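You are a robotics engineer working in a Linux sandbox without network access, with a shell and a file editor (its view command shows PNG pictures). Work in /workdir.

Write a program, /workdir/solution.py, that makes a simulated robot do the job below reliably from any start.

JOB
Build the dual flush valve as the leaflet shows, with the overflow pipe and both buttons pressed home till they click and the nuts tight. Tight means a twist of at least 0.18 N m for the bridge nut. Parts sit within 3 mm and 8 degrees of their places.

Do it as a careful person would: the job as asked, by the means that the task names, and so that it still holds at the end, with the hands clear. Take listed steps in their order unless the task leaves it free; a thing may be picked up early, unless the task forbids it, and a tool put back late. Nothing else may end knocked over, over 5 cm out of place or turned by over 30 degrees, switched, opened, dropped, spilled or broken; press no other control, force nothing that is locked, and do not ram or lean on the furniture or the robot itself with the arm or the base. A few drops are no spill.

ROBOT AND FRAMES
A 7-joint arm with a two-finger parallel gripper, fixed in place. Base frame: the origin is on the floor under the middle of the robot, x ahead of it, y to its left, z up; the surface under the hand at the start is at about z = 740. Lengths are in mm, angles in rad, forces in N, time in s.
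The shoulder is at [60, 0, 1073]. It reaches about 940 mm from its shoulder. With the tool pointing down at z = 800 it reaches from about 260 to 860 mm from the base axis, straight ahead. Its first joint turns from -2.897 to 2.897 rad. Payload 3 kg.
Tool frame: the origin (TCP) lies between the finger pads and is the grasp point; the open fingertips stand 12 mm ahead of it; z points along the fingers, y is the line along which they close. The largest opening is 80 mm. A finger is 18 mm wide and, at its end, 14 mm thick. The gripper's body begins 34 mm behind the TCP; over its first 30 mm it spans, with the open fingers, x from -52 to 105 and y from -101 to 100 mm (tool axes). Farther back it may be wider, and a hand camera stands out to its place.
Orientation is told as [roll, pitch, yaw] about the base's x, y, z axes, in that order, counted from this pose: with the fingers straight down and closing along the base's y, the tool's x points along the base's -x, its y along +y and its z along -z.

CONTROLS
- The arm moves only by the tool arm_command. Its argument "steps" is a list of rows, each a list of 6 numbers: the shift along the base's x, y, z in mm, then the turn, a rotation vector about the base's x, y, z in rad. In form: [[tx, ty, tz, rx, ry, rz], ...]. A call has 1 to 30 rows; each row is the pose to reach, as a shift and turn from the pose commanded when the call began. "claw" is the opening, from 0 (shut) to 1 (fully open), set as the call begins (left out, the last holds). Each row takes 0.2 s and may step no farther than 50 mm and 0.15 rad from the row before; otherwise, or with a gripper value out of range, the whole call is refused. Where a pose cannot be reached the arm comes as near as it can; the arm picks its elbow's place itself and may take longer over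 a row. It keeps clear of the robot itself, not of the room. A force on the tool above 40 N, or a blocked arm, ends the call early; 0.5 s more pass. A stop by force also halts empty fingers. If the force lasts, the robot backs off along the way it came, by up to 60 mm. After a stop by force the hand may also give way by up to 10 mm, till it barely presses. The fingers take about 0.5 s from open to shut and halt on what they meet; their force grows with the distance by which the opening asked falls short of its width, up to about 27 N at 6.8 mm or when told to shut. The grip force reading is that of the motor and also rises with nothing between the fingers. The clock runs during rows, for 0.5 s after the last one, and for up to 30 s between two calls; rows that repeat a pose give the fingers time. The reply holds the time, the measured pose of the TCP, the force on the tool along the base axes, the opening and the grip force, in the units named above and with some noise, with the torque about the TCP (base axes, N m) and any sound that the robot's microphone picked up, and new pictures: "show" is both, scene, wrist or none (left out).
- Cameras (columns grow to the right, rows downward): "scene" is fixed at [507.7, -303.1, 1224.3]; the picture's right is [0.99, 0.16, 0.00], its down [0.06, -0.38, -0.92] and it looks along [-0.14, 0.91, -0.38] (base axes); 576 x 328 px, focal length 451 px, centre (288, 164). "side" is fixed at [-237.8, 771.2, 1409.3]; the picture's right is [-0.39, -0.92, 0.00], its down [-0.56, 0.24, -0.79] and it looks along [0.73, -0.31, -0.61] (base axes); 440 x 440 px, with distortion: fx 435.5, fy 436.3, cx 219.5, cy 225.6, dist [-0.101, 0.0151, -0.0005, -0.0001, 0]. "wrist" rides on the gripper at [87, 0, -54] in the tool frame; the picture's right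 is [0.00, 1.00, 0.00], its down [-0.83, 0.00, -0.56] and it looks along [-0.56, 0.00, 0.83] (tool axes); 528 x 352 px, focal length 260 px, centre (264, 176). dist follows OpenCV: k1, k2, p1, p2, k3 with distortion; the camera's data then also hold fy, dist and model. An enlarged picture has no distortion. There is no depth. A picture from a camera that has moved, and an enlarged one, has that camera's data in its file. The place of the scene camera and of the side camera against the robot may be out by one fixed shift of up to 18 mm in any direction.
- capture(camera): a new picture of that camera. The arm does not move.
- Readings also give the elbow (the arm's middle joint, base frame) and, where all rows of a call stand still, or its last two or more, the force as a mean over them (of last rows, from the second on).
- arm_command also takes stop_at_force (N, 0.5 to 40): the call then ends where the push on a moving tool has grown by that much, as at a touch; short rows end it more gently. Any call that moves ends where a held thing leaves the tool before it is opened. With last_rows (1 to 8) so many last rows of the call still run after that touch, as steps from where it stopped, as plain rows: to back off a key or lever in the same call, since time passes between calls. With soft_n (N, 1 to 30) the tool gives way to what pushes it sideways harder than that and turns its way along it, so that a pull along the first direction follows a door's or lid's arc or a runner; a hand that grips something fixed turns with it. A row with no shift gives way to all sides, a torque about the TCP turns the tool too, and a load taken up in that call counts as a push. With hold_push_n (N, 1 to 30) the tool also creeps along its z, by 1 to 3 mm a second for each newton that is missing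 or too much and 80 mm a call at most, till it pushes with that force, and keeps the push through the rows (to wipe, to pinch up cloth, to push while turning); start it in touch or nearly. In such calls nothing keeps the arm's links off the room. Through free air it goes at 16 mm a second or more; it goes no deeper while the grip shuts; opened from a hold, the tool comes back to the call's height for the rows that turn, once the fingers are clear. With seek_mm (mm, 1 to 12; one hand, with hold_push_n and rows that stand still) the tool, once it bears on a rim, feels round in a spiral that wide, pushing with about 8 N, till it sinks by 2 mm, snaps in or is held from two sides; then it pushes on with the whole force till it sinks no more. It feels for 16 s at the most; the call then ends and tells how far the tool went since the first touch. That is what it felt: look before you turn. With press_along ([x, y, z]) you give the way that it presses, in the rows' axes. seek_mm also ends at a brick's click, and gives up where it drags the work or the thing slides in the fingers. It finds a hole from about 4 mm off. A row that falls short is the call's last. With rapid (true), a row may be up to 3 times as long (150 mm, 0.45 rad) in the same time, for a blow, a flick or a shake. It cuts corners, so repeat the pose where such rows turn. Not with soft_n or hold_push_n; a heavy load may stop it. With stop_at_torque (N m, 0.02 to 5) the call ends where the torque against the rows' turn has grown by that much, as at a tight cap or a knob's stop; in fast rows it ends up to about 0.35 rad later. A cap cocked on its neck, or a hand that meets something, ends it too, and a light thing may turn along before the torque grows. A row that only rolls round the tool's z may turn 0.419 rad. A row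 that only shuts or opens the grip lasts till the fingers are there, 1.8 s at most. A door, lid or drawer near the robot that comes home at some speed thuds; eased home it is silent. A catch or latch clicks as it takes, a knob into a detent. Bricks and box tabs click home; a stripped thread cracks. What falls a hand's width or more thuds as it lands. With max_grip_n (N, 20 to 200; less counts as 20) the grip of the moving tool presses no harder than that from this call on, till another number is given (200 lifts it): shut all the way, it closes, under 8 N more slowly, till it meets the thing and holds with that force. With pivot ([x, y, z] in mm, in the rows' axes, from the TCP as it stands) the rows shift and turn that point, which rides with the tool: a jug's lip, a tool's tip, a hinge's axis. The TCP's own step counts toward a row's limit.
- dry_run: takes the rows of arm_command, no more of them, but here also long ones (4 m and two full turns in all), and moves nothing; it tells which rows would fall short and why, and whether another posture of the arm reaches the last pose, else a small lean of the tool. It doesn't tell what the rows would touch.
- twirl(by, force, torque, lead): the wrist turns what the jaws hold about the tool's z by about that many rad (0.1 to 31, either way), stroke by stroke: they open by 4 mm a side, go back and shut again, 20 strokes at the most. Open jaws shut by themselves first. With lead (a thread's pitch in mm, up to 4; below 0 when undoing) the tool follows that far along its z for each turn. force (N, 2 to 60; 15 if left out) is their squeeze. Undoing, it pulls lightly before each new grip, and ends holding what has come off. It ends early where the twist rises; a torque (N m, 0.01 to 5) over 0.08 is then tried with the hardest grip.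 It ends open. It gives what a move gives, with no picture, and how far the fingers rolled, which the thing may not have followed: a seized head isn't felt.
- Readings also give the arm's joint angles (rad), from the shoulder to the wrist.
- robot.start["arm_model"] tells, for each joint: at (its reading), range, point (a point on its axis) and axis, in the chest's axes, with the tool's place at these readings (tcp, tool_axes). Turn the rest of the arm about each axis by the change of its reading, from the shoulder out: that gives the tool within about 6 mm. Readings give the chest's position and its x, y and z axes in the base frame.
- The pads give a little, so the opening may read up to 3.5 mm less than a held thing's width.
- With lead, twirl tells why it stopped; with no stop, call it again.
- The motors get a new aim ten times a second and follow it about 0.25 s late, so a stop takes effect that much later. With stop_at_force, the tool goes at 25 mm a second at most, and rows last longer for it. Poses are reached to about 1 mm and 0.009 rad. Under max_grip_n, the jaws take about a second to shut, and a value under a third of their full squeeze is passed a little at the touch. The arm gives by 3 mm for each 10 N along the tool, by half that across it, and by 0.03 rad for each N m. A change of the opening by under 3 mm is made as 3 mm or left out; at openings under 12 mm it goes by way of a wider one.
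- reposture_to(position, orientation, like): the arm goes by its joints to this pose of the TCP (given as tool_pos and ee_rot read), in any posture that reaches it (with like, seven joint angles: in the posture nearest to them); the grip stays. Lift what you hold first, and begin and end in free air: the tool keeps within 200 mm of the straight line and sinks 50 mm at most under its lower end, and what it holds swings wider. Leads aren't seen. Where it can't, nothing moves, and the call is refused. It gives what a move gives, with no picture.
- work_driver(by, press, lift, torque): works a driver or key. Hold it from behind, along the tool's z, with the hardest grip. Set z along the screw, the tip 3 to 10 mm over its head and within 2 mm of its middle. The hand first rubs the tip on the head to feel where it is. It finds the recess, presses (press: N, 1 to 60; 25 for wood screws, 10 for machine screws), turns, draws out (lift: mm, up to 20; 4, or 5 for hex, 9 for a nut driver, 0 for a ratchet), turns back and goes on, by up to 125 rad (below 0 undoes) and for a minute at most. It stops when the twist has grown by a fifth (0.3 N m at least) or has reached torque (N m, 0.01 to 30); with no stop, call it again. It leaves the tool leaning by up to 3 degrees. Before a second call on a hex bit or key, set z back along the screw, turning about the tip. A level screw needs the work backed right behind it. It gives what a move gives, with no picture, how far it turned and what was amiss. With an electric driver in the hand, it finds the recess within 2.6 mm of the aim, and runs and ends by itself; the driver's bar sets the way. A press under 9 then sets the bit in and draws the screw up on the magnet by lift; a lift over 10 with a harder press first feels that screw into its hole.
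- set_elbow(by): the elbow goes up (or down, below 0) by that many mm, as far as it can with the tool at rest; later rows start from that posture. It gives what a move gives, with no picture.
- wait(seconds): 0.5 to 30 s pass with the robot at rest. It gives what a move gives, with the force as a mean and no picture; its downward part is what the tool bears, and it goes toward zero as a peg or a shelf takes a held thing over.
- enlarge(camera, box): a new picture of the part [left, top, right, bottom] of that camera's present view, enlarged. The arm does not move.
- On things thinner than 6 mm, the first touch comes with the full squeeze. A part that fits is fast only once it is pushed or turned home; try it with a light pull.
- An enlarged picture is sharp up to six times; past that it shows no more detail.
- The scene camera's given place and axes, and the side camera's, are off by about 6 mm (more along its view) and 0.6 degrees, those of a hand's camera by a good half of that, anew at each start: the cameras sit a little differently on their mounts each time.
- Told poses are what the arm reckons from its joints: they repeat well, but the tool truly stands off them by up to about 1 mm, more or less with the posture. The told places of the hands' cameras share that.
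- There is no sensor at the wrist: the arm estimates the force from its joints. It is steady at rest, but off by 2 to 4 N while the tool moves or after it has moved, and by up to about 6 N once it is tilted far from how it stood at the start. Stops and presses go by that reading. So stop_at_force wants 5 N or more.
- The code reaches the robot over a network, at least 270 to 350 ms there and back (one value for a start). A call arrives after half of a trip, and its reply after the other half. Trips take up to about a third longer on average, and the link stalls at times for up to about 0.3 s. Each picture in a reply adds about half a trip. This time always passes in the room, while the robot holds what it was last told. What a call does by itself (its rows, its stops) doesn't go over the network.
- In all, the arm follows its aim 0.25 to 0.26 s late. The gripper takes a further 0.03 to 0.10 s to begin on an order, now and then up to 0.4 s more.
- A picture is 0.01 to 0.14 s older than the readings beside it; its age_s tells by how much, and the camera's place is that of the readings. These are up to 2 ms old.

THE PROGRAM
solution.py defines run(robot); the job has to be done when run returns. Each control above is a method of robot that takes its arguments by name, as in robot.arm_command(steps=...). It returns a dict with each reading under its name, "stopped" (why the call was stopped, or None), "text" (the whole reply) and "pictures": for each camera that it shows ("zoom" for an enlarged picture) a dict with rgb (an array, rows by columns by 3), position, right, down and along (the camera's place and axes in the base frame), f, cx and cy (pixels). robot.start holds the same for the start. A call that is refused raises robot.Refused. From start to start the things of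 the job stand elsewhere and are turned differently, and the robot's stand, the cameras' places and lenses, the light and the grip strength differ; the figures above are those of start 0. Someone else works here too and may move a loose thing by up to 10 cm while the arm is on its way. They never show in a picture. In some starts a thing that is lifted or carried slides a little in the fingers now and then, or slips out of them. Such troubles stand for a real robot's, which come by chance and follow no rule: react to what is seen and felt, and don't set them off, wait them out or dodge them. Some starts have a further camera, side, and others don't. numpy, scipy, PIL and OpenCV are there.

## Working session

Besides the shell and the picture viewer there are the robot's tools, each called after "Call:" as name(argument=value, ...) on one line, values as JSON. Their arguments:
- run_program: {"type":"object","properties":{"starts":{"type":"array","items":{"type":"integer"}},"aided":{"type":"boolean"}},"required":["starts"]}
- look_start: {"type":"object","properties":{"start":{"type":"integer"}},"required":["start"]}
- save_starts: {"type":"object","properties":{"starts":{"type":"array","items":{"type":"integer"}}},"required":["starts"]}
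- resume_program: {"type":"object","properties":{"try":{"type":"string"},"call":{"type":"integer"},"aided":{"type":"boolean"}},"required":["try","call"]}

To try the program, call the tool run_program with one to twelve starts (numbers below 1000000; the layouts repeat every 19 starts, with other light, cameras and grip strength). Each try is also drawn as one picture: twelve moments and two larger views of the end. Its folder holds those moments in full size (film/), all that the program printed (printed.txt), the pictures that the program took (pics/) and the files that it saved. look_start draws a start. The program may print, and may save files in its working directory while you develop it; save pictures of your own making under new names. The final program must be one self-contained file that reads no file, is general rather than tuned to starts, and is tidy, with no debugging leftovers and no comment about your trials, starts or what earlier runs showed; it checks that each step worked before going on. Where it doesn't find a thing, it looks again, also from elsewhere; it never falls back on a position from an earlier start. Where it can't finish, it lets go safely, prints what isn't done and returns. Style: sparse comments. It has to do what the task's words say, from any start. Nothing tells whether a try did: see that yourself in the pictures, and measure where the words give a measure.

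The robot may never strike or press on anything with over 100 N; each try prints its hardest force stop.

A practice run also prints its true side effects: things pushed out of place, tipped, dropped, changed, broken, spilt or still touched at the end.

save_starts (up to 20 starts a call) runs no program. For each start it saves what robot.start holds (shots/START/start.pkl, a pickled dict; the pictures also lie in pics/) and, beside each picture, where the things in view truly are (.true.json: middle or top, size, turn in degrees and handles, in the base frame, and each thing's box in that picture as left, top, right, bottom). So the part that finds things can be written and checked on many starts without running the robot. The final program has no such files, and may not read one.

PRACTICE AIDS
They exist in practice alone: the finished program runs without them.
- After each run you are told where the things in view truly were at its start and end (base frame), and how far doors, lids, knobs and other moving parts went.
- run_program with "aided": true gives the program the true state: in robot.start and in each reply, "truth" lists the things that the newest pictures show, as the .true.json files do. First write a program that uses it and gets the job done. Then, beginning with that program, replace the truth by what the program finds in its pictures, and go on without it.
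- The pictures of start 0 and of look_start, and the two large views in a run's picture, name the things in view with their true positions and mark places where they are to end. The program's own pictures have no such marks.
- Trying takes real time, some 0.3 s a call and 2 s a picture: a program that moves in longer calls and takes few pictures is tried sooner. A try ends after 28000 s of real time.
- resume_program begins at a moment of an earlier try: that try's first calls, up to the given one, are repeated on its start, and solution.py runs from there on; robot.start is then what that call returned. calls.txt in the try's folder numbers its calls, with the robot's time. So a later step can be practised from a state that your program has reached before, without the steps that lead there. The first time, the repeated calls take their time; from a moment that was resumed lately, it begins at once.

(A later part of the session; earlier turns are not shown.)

```bash
cd /workdir/dev; cat p0_head.py p1_shapes.py
```

```text
"""Builds the dual flush valve. Lengths are in mm, angles in rad, forces in N."""
from contextlib import suppress
from dataclasses import dataclass
from functools import cache
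from itertools import product

import cv2
import numpy as np
from scipy.spatial.transform import Rotation

X, Y, Z = np.eye(3)
DEG = np.pi / 180


def vec(*v):
    return np.array(v, float)


def norm(v):
    return float(np.linalg.norm(v))


def unit(v):
    return v / max(norm(v), 1e-9)


def turn(w):
    return cv2.Rodrigues(np.asarray(w, float))[0]


def turn_of(R):
    return Rotation.from_matrix(R).as_rotvec()


def angle(a, b):
    return float(np.arctan2(norm(np.cross(a, b)), a @ b))


def swing(a, b):
    """The shortest turn that takes direction a to direction b."""
    n = np.cross(a, b)
    if norm(n) < 1e-8:
        n = np.cross(a, X if abs(a[0]) < 0.9 else Y)
    return unit(n) * angle(a, b)


def level(v):
    return v * vec(1, 1, 0)


def heading(a):
    return vec(np.cos(a), np.sin(a), 0)


def grid(half, step, e1=X, e2=Y):
    t = np.arange(-int(half / step), int(half / step) + 1) * step
    return (t[:, None, None] * e1 + t[None, :, None] * e2).reshape(-1, 3)


@dataclass
class Pose:
    p: np.ndarray
    R: np.ndarray

    def out(self, P):
        return np.asarray(P, float) @ self.R.T + self.p

    def into(self, P):
        return (np.asarray(P, float) - self.p) @ self.R

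    def __mul__(self, other):
        return Pose(self.out(other.p), self.R @ other.R)

    def inverse(self):
        return Pose(-self.p @ self.R, self.R.T)

    def moved(self, d):
        return Pose(self.p + d, self.R)

    def turned(self, w, about):
        T = turn(w)
        return Pose(about + T @ (self.p - about), T @ self.R)

    @property
    def axis(self):
        return self.R[:, 2]


def at(x, y, z, yaw=0.0):
    return Pose(vec(x, y, z), turn(Z * yaw))


# ---------------------------------------------------------------- shapes

class Lathe:
    """A solid of revolution; a third number in a profile point weighs its rim as an edge."""

    CELL = 0.2

    def __init__(self, profile, x=0.0, y=0.0):
        self.origin = vec(x, y, 0)
        self.rz = np.array([p[:2] for p in profile], float)
        self.radius = self.rz[:, 0].max()
        self.lo = self.origin + vec(-self.radius, -self.radius, self.rz[:, 1].min())
        self.hi = self.origin + vec(self.radius, self.radius, self.rz[:, 1].max())
        cells = np.round((self.rz - [0, self.lo[2] - 1]) / self.CELL).astype(np.int32)
        solid = np.zeros(cells.max(0)[::-1] + 6, np.uint8)
        self.solid = cv2.erode(cv2.fillPoly(solid, [cells], 1), np.ones((3, 3))) > 0
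        self.rims = [(p[0], p[1], p[2] if len(p) > 2 else 1) for p in profile if p[0] > 0]
        walls = [(a, b) for a, b in zip(self.rz, self.rz[1:]) if b[1] > a[1]]
        self.walls = walls
        self.drums = np.array([(max(a[0], b[0]), a[1], b[1]) for a, b in walls])

    def inside(self, P):
        P = P - self.origin
        i = np.clip((P[..., 2] - self.lo[2] + 1) / self.CELL + 0.5, 0, self.solid.shape[0] - 1)
        j = np.minimum(np.hypot(P[..., 0], P[..., 1]) / self.CELL + 0.5, self.solid.shape[1] - 1)
        return self.solid[i.astype(int), j.astype(int)]

    def distance(self, P):
        P = P - self.origin
        r, z0, z1 = self.drums.T
        dr = np.hypot(P[:, 0], P[:, 1])[:, None] - r
        dz = np.maximum(z0 - P[:, 2:], P[:, 2:] - z1)
        return (np.hypot(dr.clip(0), dz.clip(0)) + np.maximum(dr, dz).clip(None, 0)).min(1)

    def ring(self, r, z, gap):
        n = max(12, int(2 * np.pi * r / gap))
        a = np.arange(n) * 2 * np.pi / n
        return np.c_[r * np.cos(a), r * np.sin(a), np.full(n, z)] + self.origin

    def skin(self, gap):
        rings = [self.ring(*(a + t * (b - a)), gap) for a, b in self.walls
                 for t in np.linspace(0, 1, 2 + int((b[1] - a[1]) / gap))]
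        return np.vstack(rings)

    def hulls(self):
        return [np.vstack([self.ring(r + 1.5, z, 6) for z in (z0 - 1.5, z1 + 1.5)]) for r, z0, z1 in self.drums]

    def edges(self, eye, gap):
        rows = []
        for r, z, weight in self.rims:
            if weight:
                P = self.ring(r, z, gap)
                rows.append(np.c_[P, np.cross(Z, P - self.origin) / r, np.full(len(P), weight)])
        e = eye - self.origin
        for (r0, z0), (r1, z1) in self.walls:
            k = (r0 + (r1 - r0) / (z1 - z0) * (e[2] - z0)) / max(np.hypot(e[0], e[1]), 1e-6)
            if abs(k) < 1 and z1 - z0 > 2.5:
                for side in (1, -1):
                    out = heading(np.arctan2(e[1], e[0]) + side * np.arccos(k))
                    ends = self.origin + r0 * out + z0 * Z, self.origin + r1 * out + z1 * Z
                    rows.append(line_samples(*ends, gap))
        return np.vstack(rows)


class Box:
    def __init__(self, xs, ys, zs):
        self.lo, self.hi = np.sort(np.array([xs, ys, zs], float), 1).T
        self.corners = np.array(list(product(*zip(self.lo, self.hi))))

    def inside(self, P):
        return ((P > self.lo + 0.2) & (P < self.hi - 0.2)).all(-1)

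    def distance(self, P):
        d = np.maximum(self.lo - P, P - self.hi)
        return np.linalg.norm(d.clip(0), axis=1) + d.max(1).clip(None, 0)

    def skin(self, gap):
        axes = [np.linspace(a, b, 2 + int((b - a) / gap)) for a, b in zip(self.lo, self.hi)]
        P = np.stack(np.meshgrid(*axes), -1).reshape(-1, 3)
        return P[~self.inside(P)]

    def hulls(self):
        return [self.corners + 2 * np.sign(self.corners - self.corners.mean(0))]

    def edges(self, eye, gap):
        c = self.corners
        return np.vstack([line_samples(c[i], c[i | k], gap)
                          for i in range(8) for k in (1, 2, 4) if not i & k])


class Hole(Lathe):
    """The rim of a hole in a level face."""

    def __init__(self, r, x, y, z):
        super().__init__([(r, z, 2)], x, y)

    def distance(self, P):
        return np.full(len(P), np.inf)

    def skin(self, gap):
        return np.zeros((0, 3))


def line_samples(a, b, gap):
    n = max(1, round(norm(b - a) / gap))
    t = (np.arange(n)[:, None] + 0.5) / n
    return np.c_[a + t * (b - a), np.tile(unit(b - a), (n, 1)), np.ones(n)]


RAY_STEPS = np.r_[np.arange(0.5, 6, 0.5), np.arange(6, 30, 1.5), np.arange(30, 200, 4)]


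class Shape:
    def __init__(self, *pieces, gap=2.5):
        self.pieces, self.gap = pieces, gap
        self.lo = np.min([p.lo for p in pieces], 0)
        self.hi = np.max([p.hi for p in pieces], 0)
        self.middle = (self.lo + self.hi) / 2
        self.reach = norm(self.hi - self.lo) / 2
        self.round = len(pieces) == 1 and isinstance(pieces[0], Lathe)
        self.points = np.vstack([p.skin(max(gap, self.reach / 12)) for p in pieces])
        self.known_edges = {}

    def distance(self, P):
        return np.min([p.distance(P) for p in self.pieces], 0)

    def hides(self, P, eye):
        """Which of the points this shape hides from the eye, all in its own frame."""
        d = eye - P
        d /= np.linalg.norm(d, axis=1)[:, None]
        start = (((self.middle - P) * d).sum(1) - self.reach).clip(0)
        steps = RAY_STEPS[RAY_STEPS < 2 * self.reach]
        Q = P[:, None] + (start[:, None] + steps)[..., None] * d[:, None]
        return np.any([p.inside(Q).any(1) for p in self.pieces], 0)

    def seen_edges(self, eye):
        E = np.vstack([p.edges(eye, self.gap) for p in self.pieces])
        return E[~self.hides(E[:, :3], eye)]

    def edges(self, eye):
        """Points, tangents and weights of the edges that show from the eye."""
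        d = eye - self.middle
        rise, spin = np.arctan2(d[2], np.hypot(d[0], d[1])), np.arctan2(d[1], d[0])
        step = 0.04 if self.round else 0.2 if isinstance(self.pieces[0], Box) else 0.06
        key = round(rise / step), 0 if self.round else round(spin / step), round(np.log(norm(d)) / 0.2)
        if key not in self.known_edges:
            way = np.cos(key[0] * step) * heading(key[1] * step) + np.sin(key[0] * step) * Z
            self.known_edges[key] = self.seen_edges(self.middle + np.exp(key[2] * 0.2) * way)
        E, T = self.known_edges[key], turn(-Z * spin * self.round)
        return E[:, :3] @ T, E[:, 3:6] @ T, E[:, 6]


@dataclass
class Body:
    shape: Shape
    pose: Pose

    @property
    def centre(self):
        return self.pose.out(self.shape.middle)

    @property
    def points(self):
        return self.pose.out(self.shape.points)

    def distance(self, P):
        return self.shape.distance(self.pose.into(P))

    def hides(self, P, eye):
        return self.shape.hides(self.pose.into(P), self.pose.into(eye))

    def edges(self, eye):
        P, T, weight = self.shape.edges(self.pose.into(eye))
        return self.pose.out(P), T @ self.pose.R.T, weight


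def centred(shape, centre, R):
    return Body(shape, Pose(centre - R @ shape.middle, R))


# The jig's frame: origin on the board under the stem, x along the bridge, y to the pipe's socket.
POST_X, POST_SHOULDER, POST_TOP = 56.0, 134.3, 165.0
STEM_TOP, SEAT_TOP, BASE_TOP = 100.0, 29.5, 14.6
SOCKET_Y, SOCKET_TOP = 52.0, 33.6
TABLE_TOP = -9.0
POST = [(0, BASE_TOP), (11, BASE_TOP), (11, 21.5), (7, 21.5, 0.5), (7, POST_SHOULDER),
        (3.9, POST_SHOULDER, 0.3), (3.9, 164, 0), (3, POST_TOP), (0, POST_TOP)]
STAND = Shape(
    Lathe([(0, BASE_TOP), (33.9, BASE_TOP), (33.9, 19.5), (22.65, 19.5, 0.3), (22.65, SEAT_TOP),
           (4.95, SEAT_TOP, 0.5), (4.95, 97, 0), (3.1, STEM_TOP), (0, STEM_TOP)]),
    Lathe(POST, POST_X), Lathe(POST, -POST_X),
    Lathe([(12.3, BASE_TOP, 0), (16.5, BASE_TOP), (16.5, SOCKET_TOP), (12.3, SOCKET_TOP)], 0, SOCKET_Y))
BASE = Box((-80, 80), (-53, 77), (0, BASE_TOP))
WHOLE_STAND = Shape(*STAND.pieces, BASE, gap=5)
ORIGIN = at(0, 0, 0)
# The stand is loose: this is where it was last seen.
VALVE = Body(WHOLE_STAND, ORIGIN)
BOARD = Box((-320, 320), (-194.5, 85.5), (TABLE_TOP, 0))
BLOCK = Box((135, 215), (26, 54), (0, 28))
PEG = Lathe([(0, 0), (9, 0), (9, 10), (4.5, 10), (4.5, 18), (0, 18)], -140, 30.4)
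SEAL_REST = at(*PEG.origin[:2], 10)
LEAFLET = Shape(Box((-210, 210), (0, 297), (-6, 0)), gap=6)
LEAFLET_LEAN = 60 * DEG
ROD_X, BRIDGE_TOP = 17.0, POST_SHOULDER + 12


def turned_part(*profile, gap=2.0):
    return Shape(Lathe(profile), gap=gap)


def collar(r, h):
    return turned_part((11.5, 0), (r, 0), (r, h - 1.7, 0.5), (r - 1.45, h, 0.5), (11.5, h))


def button(r):
    return turned_part((4.3, 0), (r, 0), (r, 8.3, 0.7), (r - 1.5, 9.5, 0), (r - 1.5, 10.5, 0), (r, 11.8, 0.7),
                       (r - 2, 14), (0, 14), (0, 8), (4.3, 8, 0), gap=1.5)


SEAL = turned_part((5.25, 0, 0.3), (25.9, 0), (25.9, 5, 0.5), (5.25, 5))
TUBE = turned_part((5.45, 0), (21, 0), (21, 4.6), (11, 4.6, 0.3), (11, 77, 0.5), (9.5, 80, 0.5), (5.45, 80, 2))
PIPE = turned_part((8.7, 0), (11.8, 0), (11.8, 102.5, 0.5), (11, 105), (8.7, 105))
NUT = turned_part((4.4, 0), (7.5, 0), (7.5, 4.2, 0.2), (13.5, 4.2), (13.5, 15), (4.4, 15), gap=1.5)
ROD = turned_part((0, 0), (2.5, 0), (3.95, 2.3, 0.2), (3.95, 26, 0.2), (7.9, 26), (7.9, 47.7), (3.9, 47.7, 0.2),
                  (3.9, 54.5, 0.3), (2.7, 56, 0.5), (0, 56), gap=1.5)
BRIDGE = Shape(Box((-72, 72), (-16, 16), (0, 12)), *[Hole(4.45, x, 0, z) for z in (0, 12)
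                                                      for x in (-POST_X, -ROD_X, ROD_X, POST_X)])


@dataclass(eq=False)
class Part:
    """The pads bear on the band, girth apart, with the TCP at grip.
    seat is its pose on the stand, tip the top of what guides it there: the part onto, or the stand."""

    name: str
    shape: Shape
    colour: str
    girth: float
    band: tuple
    grip: float
    seat: Pose
    tip: float
    onto: "Part" = None
    pose: Pose = None
    fitted: bool = False

    @property
    def clicks(self):
        return self.shape is PIPE or self.colour == "chrome"

    @property
    def place(self):
        return VALVE.pose * self.seat

    @property
    def body(self):
        return Body(self.shape, self.place if self.fitted else self.pose)


def kit():
    """The parts in the leaflet's order."""
    flange, tube_top = SEAT_TOP + 9.6, SEAT_TOP + 85
    rod_foot, rod_top = BRIDGE_TOP - 26, BRIDGE_TOP + 30
    tube = Part("lift tube", TUBE, "white", 22, (20, 77), 68, at(0, 0, SEAT_TOP + 5), STEM_TOP)
    bridge = Part("valve bridge", BRIDGE, "grey", 32, (0, 12), 13, at(0, 0, POST_SHOULDER), POST_TOP)
    green, blue = (Part(f"{colour} push rod", ROD, colour, 16, (26, 48), 43, at(x, 0, rod_foot), BRIDGE_TOP, bridge)
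                   for colour, x in (("green", -ROD_X), ("blue", ROD_X)))
    return [
        Part("flush seal", SEAL, "black", 52, (0, 5), 8, at(0, 0, SEAT_TOP), STEM_TOP),
        tube,
        Part("ballast ring", collar(19, 11), "gold", 38, (0, 9), 13, at(0, 0, flange), tube_top, tube),
        Part("large float", collar(25, 26), "blue", 50, (0, 24), 25, at(0, 0, flange + 11), tube_top, tube),
        Part("small float", collar(21, 20), "green", 42, (0, 18), 18, at(0, 0, flange + 37), tube_top, tube),
        Part("overflow pipe", PIPE, "grey", 24, (35, 102), 88, at(0, SOCKET_Y, BASE_TOP + 1.5), SOCKET_TOP),
        bridge,
        Part("left bridge nut", NUT, "black", 27, (4, 15), 15, at(-POST_X, 0, BRIDGE_TOP), POST_TOP),
        Part("right bridge nut", NUT, "black", 27, (4, 15), 15, at(POST_X, 0, BRIDGE_TOP), POST_TOP),
        green,
        blue,
        Part("small button", button(11), "chrome", 22, (0, 12), 14, at(-ROD_X, 0, rod_top - 8), rod_top, green),
        Part("large button", button(15), "chrome", 30, (0, 12), 14, at(ROD_X, 0, rod_top - 8), rod_top, blue)]


def fingers(width):
    steps = (9, 14, -7, 12), (10.5, 20, -15, -7), (10.5, 26, -34, -15)
    return [Box((-x, x), (side * width / 2, side * (width / 2 + y)), z) for side in (1, -1) for x, y, *z in steps]


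def floor(P):
    """The height of what lies under each point."""
    z = np.where(np.hypot(P[..., 0] - PEG.origin[0], P[..., 1] - PEG.origin[1]) < PEG.radius, 10.0, TABLE_TOP)
    for box, Q in (BOARD, P), (BASE, VALVE.pose.into(P)), (BLOCK, P):
        x, y = Q[..., 0], Q[..., 1]
        over = (x > box.lo[0]) & (x < box.hi[0]) & (y > box.lo[1]) & (y < box.hi[1])
        z = np.maximum(z, np.where(over, box.hi[2], TABLE_TOP))
    return z


def resting(shape, R, spots):
    """Where the middle of the shape, turned by R, comes to rest over each spot."""
    P = (shape.points - shape.middle) @ R.T
    P = P[P[:, 2] < P[:, 2].min() + 12]
    P = P[np.argsort(P[:, 2])][::1 + len(P) // 40]
    return np.c_[spots[:, :2], (floor(P + spots[:, None]) - P[:, 2]).max(1)]
```

```bash
cd /workdir/dev; cat p2_vision.py p3_find.py
```

```text
# ---------------------------------------------------------------- vision

BINS = 8
CAMERA_PLAY = vec(4, 4, 4, 0.006, 0.006, 0.006)


class View:
    """A picture of the hand camera in a frame; mount is the estimated error of the camera's told place."""

    def __init__(self, picture, frame, mount, blind=()):
        self.rgb = picture["rgb"]
        self.size = np.array(self.rgb.shape[1::-1])
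        self.f = picture["f"]
        self.c = vec(picture["cx"], picture["cy"]) - 0.5
        u, _, vt = np.linalg.svd(np.array([picture[k] for k in ("right", "down", "along")]))
        self.told = frame.into(picture["position"]), u @ vt @ frame.R
        self.set_mount(mount)
        self.free = np.ones(self.rgb.shape[:2], np.uint8)
        for corners in blind:
            cv2.fillConvexPoly(self.free, cv2.convexHull(self.pixel(corners).astype(np.int32)), 0)
        self.cache = {}

    def set_mount(self, mount):
        self.eye = self.told[0] + mount[:3] @ self.told[1]
        self.axes = turn(mount[3:]).T @ self.told[1]

    def pixel(self, P):
        q = (P - self.eye) @ self.axes.T
        return self.f * q[..., :2] / np.maximum(q[..., 2:], 1) + self.c

    def on_plane(self, uv, z):
        ray = np.append((uv - self.c) / self.f, 1) @ self.axes
        return self.eye + ray * (z - self.eye[2]) / min(ray[2], -1e-3)

    def scale(self, P):
        return self.f / max((P - self.eye) @ self.axes[2], 1)

    def shows(self, P, margin=2):
        uv = self.pixel(P)
        ok = ((uv > margin) & (uv < self.size - 1 - margin)).all(-1)
        j, i = np.clip(uv, 0, self.size - 1).astype(int).T
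        return ok & (self.free[i, j] > 0)

    def outline(self, body):
        P, T, weight = body.edges(self.eye)
        uv = self.pixel(P)
        t = self.pixel(P + 0.1 * T) - uv
        t /= np.linalg.norm(t, axis=1)[:, None] + 1e-9
        return P, uv, np.c_[-t[:, 1], t[:, 0]], weight

    def slopes(self, shrink=1.0):
        if ("slopes", shrink) not in self.cache:
            image = self.rgb.astype(np.float32)
            if shrink > 1:
                image = cv2.resize(image, None, fx=1 / shrink, fy=1 / shrink, interpolation=cv2.INTER_AREA)
            image = cv2.GaussianBlur(image, (0, 0), 0.9 if shrink < 1.5 else 0.7)
            self.cache["slopes", shrink] = cv2.Sobel(image, -1, 1, 0) / 8, cv2.Sobel(image, -1, 0, 1) / 8
        return self.cache["slopes", shrink]

    def responses(self, shrink):
        """For each direction, how near each pixel is to an edge that faces that way."""
        if ("responses", shrink) not in self.cache:
            gx, gy = self.slopes(shrink)
            xx, yy, xy = (gx * gx).sum(2), (gy * gy).sum(2), (gx * gy).sum(2)
            way = 0.5 * np.arctan2(2 * xy, xx - yy)
            size = np.sqrt(np.hypot(xx - yy, 2 * xy))
            v, u = np.indices(size.shape, np.float32)
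            du, dv = np.cos(way), np.sin(way)
            sides = [cv2.remap(size, u + k * du, v + k * dv, cv2.INTER_LINEAR,
                               borderMode=cv2.BORDER_REPLICATE) for k in (-1, 1, -3, 3)]
            crest = (size >= sides[0]) & (size >= sides[1])
            sharp = (size - 0.8 * np.minimum(sides[2], sides[3]) - 2 * np.median(size)).clip(0)
            strength = crest * sharp / (sharp + 3)
            maps = []
            for k in range(BINS):
                m = (strength * np.cos(way - k * np.pi / BINS) ** 8).astype(np.float32)
                near = cv2.dilate(m, np.ones((3, 3)))
                maps.append(np.maximum.reduce([m, 0.8 * near, 0.35 * cv2.dilate(near, np.ones((3, 3)))]))
            self.cache["responses", shrink] = np.array(maps)
        return self.cache["responses", shrink]

    def match(self, uv, normals, span):
        """Offsets along the normals to the likeliest edges, and their strengths."""
        s = np.arange(-span - 1, span + 2)
        xy = (uv[:, None] + s[:, None] * normals[:, None]).astype(np.float32)
        gx, gy = (cv2.remap(g, xy[..., 0], xy[..., 1], cv2.INTER_LINEAR) for g in self.slopes())
        nx, ny = normals[:, None, :1], normals[:, None, 1:]
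        across = np.linalg.norm(gx * nx + gy * ny, axis=2)
        along = np.linalg.norm(gy * nx - gx * ny, axis=2)
        m = across[:, 1:-1]
        peak = (m >= across[:, :-2]) & (m >= across[:, 2:]) & (m > 2.5 * along[:, 1:-1]) & (m > 2.5)
        merit = peak * m / (m + 10) * np.exp(-0.5 * (s[1:-1] / (0.6 * span)) ** 2)
        i, k = np.arange(len(uv)), merit.argmax(1)
        a, b, c = across[i, k], across[i, k + 1], across[i, k + 2]
        offset = s[k + 1] + np.clip(0.5 * (a - c) / np.minimum(a - 2 * b + c, -1e-3), -0.5, 0.5)
        return offset, (merit[i, k] > 0) * b / (b + 8)


def gather(maps, layer, uv, shifts):
    """The maps' values at each point under each shift; 0 outside."""
    h, w = maps.shape[1:]
    uv, shifts = np.rint(uv).astype(np.int32), np.rint(shifts).astype(np.int32)
    u, v = uv[:, 0] + shifts[:, :1], uv[:, 1] + shifts[:, 1:]
    inside = (u >= 0) & (u < w) & (v >= 0) & (v < h)
    return maps.take(layer * (h * w) + v * w + u, mode="clip") * inside


def unhidden(view, P, screens):
    ok = view.shows(P)
    for screen in screens:
        if ok.any():
            ok[ok] = ~screen.hides(P[ok], view.eye)
    return ok


def edge_scores(view, body, shifts, tolerance, screens=None):
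    """How well the body's edges lie on the picture's, for each shift of the body."""
    centre = body.centre
    shrink = 2 ** max(0.0, round(2 * np.log2(tolerance * view.scale(centre))) / 2)
    P, uv, normals, weight = view.outline(body)
    if screens is not None:
        weight = weight * unhidden(view, P, screens)
    layer = np.rint(np.arctan2(normals[:, 1], normals[:, 0]) * BINS / np.pi).astype(np.int32) % BINS
    moves = view.pixel(centre + shifts) - view.pixel(centre)
    values = gather(view.responses(shrink), layer, (uv + 0.5) / shrink - 0.5, moves / shrink)
    return values @ (weight / (weight.sum() + 2)).astype(np.float32)


def refine(views, body, play, spans=(1.5, 1.0, 0.7, 0.5), screens=(), mount=None, guesses=None):
    """Draws the body onto the pictures' edges. play: rows of the shifts and turns that it may make
    (one sigma each). With mount, that is fitted too. guesses: where each view shows the body."""
    n = len(play)
    sigma = np.r_[np.ones(n), CAMERA_PLAY if mount is not None else []]
    x = np.r_[np.zeros(n), mount if mount is not None else []]
    start = body

    def apply():
        move = x[:n] @ play
        if mount is not None:
            for view in views:
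                view.set_mount(x[n:])
        return Body(start.shape, start.pose.turned(move[3:], start.centre).moved(move[:3]))

    for span in spans:
        terms = []
        for k, view in enumerate(views):
            P, uv, normals, weight = view.outline(body)
            ok = unhidden(view, P, screens)
            if ok.sum() < 5:
                continue
            P, uv, normals, weight = P[ok], uv[ok], normals[ok], weight[ok]
            pixels = max(2, round(span * view.scale(body.centre)))
            if guesses is not None:
                offset = normals @ (guesses[k] - view.pixel(body.centre))
            else:
                offset, strength = view.match(uv, normals, pixels)
                weight = weight * strength
            terms.append((view, body.pose.into(P), uv + offset[:, None] * normals, normals, weight, pixels / 4))
        for _ in range(4):
            H, g = np.diag(sigma ** -2), -x / sigma ** 2
            for view, local, target, normals, weight, soft in terms:
                P = body.pose.out(local)
                q = (P - view.eye) @ view.axes.T
                error = ((target - view.pixel(P)) * normals).sum(1)
                a = np.c_[normals, -(normals * q[:, :2]).sum(1) / q[:, 2]] * view.f / q[:, 2:]
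                pull = a @ view.axes
                J = np.c_[pull, np.cross(P - body.centre, pull)] @ play.T
                if mount is not None:
                    J = np.c_[J, -a, -np.cross(q, a)]
                w = weight / (1 + (error / soft) ** 2) / (4 * soft ** 2)
                H, g = H + J.T @ (J * w[:, None]), g + J.T @ (w * error)
            x = x + np.linalg.solve(H, g)
            body = apply()
    if mount is not None:
        mount[:] = x[n:]
    return body


def play(shift=(0, 0, 0), tilt=0.0, yaw=0.0):
    rows = np.diag(np.r_[shift, tilt, tilt, yaw])
    return rows[rows.any(1)]


def agreement(view, body, screens=(), within=0.4):
    """The share of the body's shown edges that the picture bears out, and the share that it shows."""
    P, uv, normals, weight = view.outline(body)
    ok = unhidden(view, P, screens)
    if ok.sum() < 5:
        return 0.0, 0.0
    limit = max(1.0, within * view.scale(body.centre))
    offset, strength = view.match(uv[ok], normals[ok], int(limit + 1.5))
    good = np.minimum(2.5 * strength, 1) * (abs(offset) < limit)
    return float(good @ weight[ok] / weight[ok].sum()), float(weight[ok].sum() / weight.sum())


def find_stand(view, height):
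    """The stand's rough pose: its dark base and white seat propose places, its edges decide."""
    cell, half = 2.5, 36
    t = np.arange(-240, 240) * cell
    P = view.on_plane(view.size * vec(0.5, 0.35), height + BASE_TOP) + t[None, :, None] * X + t[:, None, None] * Y
    uv = view.pixel(P).astype(np.float32)
    grey = cv2.remap(cv2.cvtColor(view.rgb, cv2.COLOR_RGB2GRAY), uv[..., 0], uv[..., 1], cv2.INTER_LINEAR)
    Q = grid(half * cell, cell, Y, X).reshape(2 * half + 1, 2 * half + 1, 3)
    proposals = []
    for yaw in np.arange(0, 180, 5) * DEG:
        x, y, _ = np.moveaxis(Q @ turn(Z * yaw), -1, 0)
        pattern = np.where((abs(x) < 80) & (abs(y) < 60), 60, 150)
        pattern[(np.hypot(x, y) < 34) | (np.hypot(abs(x) - POST_X, y) < 11)] = 210
        likeness = cv2.matchTemplate(grey, pattern.astype(np.uint8), cv2.TM_CCOEFF_NORMED)
        for _ in range(2):
            _, score, _, (j, i) = cv2.minMaxLoc(likeness)
            proposals.append((score, P[i + half, j + half] - Z * BASE_TOP, yaw))
            cv2.circle(likeness, (j, i), half, 0, -1)
    best = 0.0, None
    shifts = grid(14, 2)
    for _, p, yaw in sorted(proposals, key=lambda c: -c[0])[:12]:
        for flip in (0, np.pi):
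            stand = Body(WHOLE_STAND, Pose(p, turn(Z * (yaw + flip))))
            scores = edge_scores(view, stand, shifts, 2.5)
            if scores.max() > best[0]:
                best = scores.max(), stand.pose.moved(shifts[scores.argmax()])
    return best


def calibrate(views, jig, mount):
    """Fits the stand and the camera's mount together; returns the stand's pose and the agreement."""
    stand = Body(STAND, jig)
    free = play((10, 10, 6), yaw=0.1)
    for half, step in ((20, 2.0), (6, 1.0)):
        guesses = []
        for view in views:
            shifts = grid(half, step, *view.axes[:2])
            best = shifts[edge_scores(view, stand, shifts, step).argmax()]
            guesses.append(view.pixel(stand.centre + best))
        stand = refine(views, stand, free, (8,), mount=mount, guesses=guesses)
        stand = refine(views, stand, free, (3, 2, 1.2), mount=mount)
    stand = refine(views, stand, free, (1, 0.7, 0.7), mount=mount)
    return stand.pose, min(agreement(view, stand)[0] for view in views)


TILES = (0, 0, 264, 176), (264, 0, 528, 176), (0, 110, 264, 286), (264, 110, 528, 286)


def stitched(whole, tiles):
    """One picture from the doubled tiles, each brought to the exposure of the whole."""
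    rgb = np.zeros((2 * TILES[-1][3], 2 * TILES[-1][2], 3), np.uint8)
    for (left, top, right, bottom), tile in zip(TILES, tiles):
        gain = whole["rgb"][top:bottom, left:right].mean((0, 1)) / tile["rgb"].mean((0, 1))
        rgb[2 * top:2 * bottom, 2 * left:2 * right] = (tile["rgb"] * gain).clip(0, 255)
    return dict(tiles[0], rgb=rgb)


# ---------------------------------------------------------------- finding the parts

# Log red/green, blue/green and brightness against the board's: the middle and the spread.
COLOURS = {"black": ((-0.03, 0.07, -1.0), (0.12, 0.14, 0.5)), "grey": ((-0.04, 0.07, -0.4), (0.12, 0.12, 0.6)),
           "white": ((-0.02, 0.03, 0.1), (0.12, 0.12, 0.6)), "chrome": ((-0.03, 0.06, 0.0), (0.2, 0.2, 0.7)),
           "gold": ((0.18, -0.78, 0.0), (0.2, 0.4, 0.9)), "blue": ((-0.42, 0.55, -0.65), (0.25, 0.25, 0.7)),
           "green": ((-0.65, -0.42, -0.2), (0.32, 0.25, 0.8))}
CELL = 40
CELLS = [vec(x, y, 0) for x in np.arange(-340, 341, CELL) for y in np.arange(-215, 186, CELL)]
SURE, LIKELY = 0.55, 0.4


def tones(view):
    if "tones" not in view.cache:
        r, g, b = np.moveaxis(np.log(cv2.blur(view.rgb, (3, 3)).astype(np.float32) + 8), -1, 0)
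        view.cache["tones"] = np.dstack([r - g, b - g, g])
    return view.cache["tones"]


def board_tone(view):
    P = grid(320, 10)
    P = P[(floor(P) == 0) & view.shows(P)]
    j, i = view.pixel(P).astype(int).T
    return np.median(tones(view)[i, j], 0)


def likeness(view, colour):
    if colour not in view.cache:
        middle, spread = np.array(COLOURS[colour], np.float32)
        off = np.nansum(((tones(view) - view.white - middle) / spread) ** 2, 2)
        view.cache[colour] = (np.exp(-0.5 * off ** 2) * view.free).astype(np.float32)
    return view.cache[colour]


def colour_scores(view, body, colour, shifts, screens=()):
    """Whether the body's picture has its colour, from 0.1 to 1, for each shift of the body."""
    centre = body.centre
    P = body.pose.out(body.shape.points[::1 + len(body.shape.points) // 29])
    P = P + 0.2 * (centre - P)
    P = P[unhidden(view, P, screens)]
    moves = view.pixel(centre + shifts) - view.pixel(centre)
    share = gather(likeness(view, colour)[None], 0, view.pixel(P), moves).sum(1) / (len(P) + 1)
    return np.minimum(1, 0.1 + 1.8 * share)


def attitudes(shape, tilts):
    if not shape.round:
        return [turn(Z * a) for a in np.arange(0, 180, 4) * DEG] if 0 in tilts else []
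    turns = []
    for tilt in np.array(tilts) * DEG:
        n = 1 + int(np.sin(tilt) * max(14, 0.8 * shape.reach))
        turns += [turn(tilt * heading(2 * np.pi * k / n)) for k in range(n)]
    return turns


def best_match(views, part, R, spots, tolerance):
    """The best of the spots for the part resting in this attitude, by the two views that suit it best."""
    centres = resting(part.shape, R, spots)
    body = centred(part.shape, centres.mean(0), R)
    shifts = centres - body.centre
    scores = [edge_scores(view, body, shifts, tolerance) * colour_scores(view, body, part.colour, shifts)
              for view in views]
    scores = np.sort(scores, 0)[-2:].mean(0)
    return float(scores.max()), centred(part.shape, centres[scores.argmax()], R)


def belief(views, part, body, screens):
    """How well the views that show it bear this body out, from 0 to 1."""
    total, seen = 0.0, 0.1
    for view in views:
        share, shown = agreement(view, body, screens)
        total += shown * share * colour_scores(view, body, part.colour, np.zeros((1, 3)), screens)[0]
        seen += shown
    return total / seen


def settle(views, part, body, screens, spans=(2.5, 1.5, 1.0, 0.6)):
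    """Refines a guess; one that stands upright stays so."""
    if body.pose.axis[2] > 0.9999:
        free = play((3, 3, 0.2), yaw=0 if part.shape.round else 0.05)
    else:
        free = play((3, 3, 1.5), 0.15, 0.15)
    body = refine(views, body, free, spans, screens)
    return belief(views, part, body, screens), body


def near(bodies, point, views, within):
    """The bodies that may stand between the views and the point."""
    rays = np.vstack([point + unit(v.eye - point) * np.arange(0, 300, 10)[:, None] for v in views])
    return [b for b in bodies if b.distance(rays).min() < within]


def on_level(body):
    return np.ptp(floor(body.centre + 1.2 * (body.points - body.centre))) == 0


def identify(views, part, seed, screens, half=12):
    """The part's likeliest pose near the seed, in any attitude, with the belief in it."""
    screens = near(screens, seed.centre, views, seed.shape.reach)
    spots = seed.centre + grid(half, 2)
    flat = turn(swing(seed.pose.axis, Z * np.sign(seed.pose.axis[2] + 0.5))) @ seed.pose.R
    flat = flat if flat[2, 2] > 0 else flat @ turn(np.pi * X)
    best = settle(views, part, best_match(views, part, flat, spots, 1.5)[1], screens)
    if best[0] > SURE and on_level(best[1]):
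        return best
    if part.shape.round:
        turns = attitudes(part.shape, (18, 33, 48, 65, 80, 90, 100, 180))
    else:
        turns = [flat @ turn(w) for w in (0.2 * X, -0.2 * X, 0.07 * Y, -0.07 * Y)]
    guesses = sorted((best_match(views, part, R, spots, 2) for R in turns), key=lambda g: -g[0])
    for _, body in guesses[:6]:
        score, body = settle(views, part, body, screens)
        score *= 0.95 if body.pose.axis[2] > -0.9 else 0.88
        if score > best[0] and body.pose.axis[2] < np.cos(3 * DEG):
            best = score, body
    return best


def overlaps(body, others):
    P = body.points
    return any(norm(other.centre - body.centre) < other.shape.reach + body.shape.reach
               and np.mean(other.distance(P) < -1.5) > 0.05 for other in others)


def unexplained(view, known):
    """The picture's edges, less those of the board and of the known bodies."""
    edgy = cv2.resize((view.responses(2.0).max(0) > 0.3).astype(np.uint8), view.size) * view.free
    for body in known:
        for piece in body.shape.pieces:
            for P in piece.hulls():
                cv2.fillConvexPoly(edgy, cv2.convexHull(view.pixel(body.pose.out(P)).astype(np.int32)), 0)
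    rim = view.pixel(BOARD.edges(view.eye, 2)[:, :3]).astype(np.int32)
    cv2.polylines(edgy, rim[:, None].repeat(2, 1), False, 0, 7)
    return cv2.morphologyEx(edgy, cv2.MORPH_OPEN, np.ones((4, 4)))


def candidates(views, part, tilts, known):
    """Rough poses of the part anywhere in the work area, the likeliest first."""
    marks = [(unexplained(view, known) * (likeness(view, part.colour) > 0.5))[None] for view in views]
    turns = attitudes(part.shape, tilts)
    seeds = []
    for cell in CELLS:
        spots = cell + grid(CELL / 2, 3.3)
        P = spots + Z * (floor(cell) + min(part.shape.middle[2], 12))
        shown = [view for view, mark in zip(views, marks)
                 if gather(mark, 0, view.pixel(P), np.zeros((1, 2))).mean() > 0.02]
        if len(shown) > 1:
            seeds += [best_match(shown, part, R, spots, 3) for R in turns]
    found = []
    for score, seed in sorted(seeds, key=lambda s: -s[0])[:200]:
        if score > 0.12 and all(norm(seed.centre - b.centre) > 15 for _, b in found) and not overlaps(seed, known):
            found.append((score, seed))
    return found[:4]


def find_leaflet(views):
    """The leaflet's pose: white inside its outline, the blue table outside."""
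    t = np.linspace(-1, 1, 30)[:, None]
    rim = np.vstack([vec(210, 0, 0) * t, vec(210, 75, 0) + 70 * Y * t, vec(-210, 75, 0) + 70 * Y * t])
    outward = np.repeat([-Y, X, -X], 30, 0)
    best = -1, None
    for half, step, fan in (150, 6, np.arange(-30, 31, 2)), (8, 1, np.arange(-2, 2.1, 0.4)):
        start = best[1] or Pose(vec(0, 150, TABLE_TOP + 5), turn(X * LEAFLET_LEAN))
        shifts = grid(half, step)
        for yaw in fan * DEG:
            pose = start.turned(Z * yaw, start.p)
            score = np.zeros(len(shifts))
            for view in views:
                if "paper" not in view.cache:
                    tone = tones(view) - view.white
                    table = (abs(tone[..., 0] + 0.21) < 0.1) & (abs(tone[..., 1] - 0.19) < 0.11)
                    paper = (abs(tone[..., :2]) < 0.09).all(2) & (tone[..., 2] > -0.3)
                    view.cache["paper"] = np.array([paper, table]) * (view.free > 0)
                gap = outward * (1 + 0.7 * step)
                inner, outer = (view.pixel(pose.out(rim + k * gap) + shifts[:, None]) for k in (-1, 1))
                hits = [gather(view.cache["paper"], k, uv.reshape(-1, 2), np.zeros((1, 2)))
                        for k, uv in enumerate((inner, outer))]
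                score += (hits[0] & hits[1]).reshape(len(shifts), -1).mean(1)
            if score.max() > best[0]:
                best = score.max(), pose.moved(shifts[score.argmax()])
        best = best if step == 1 else (-1, best[1])
    return best
```

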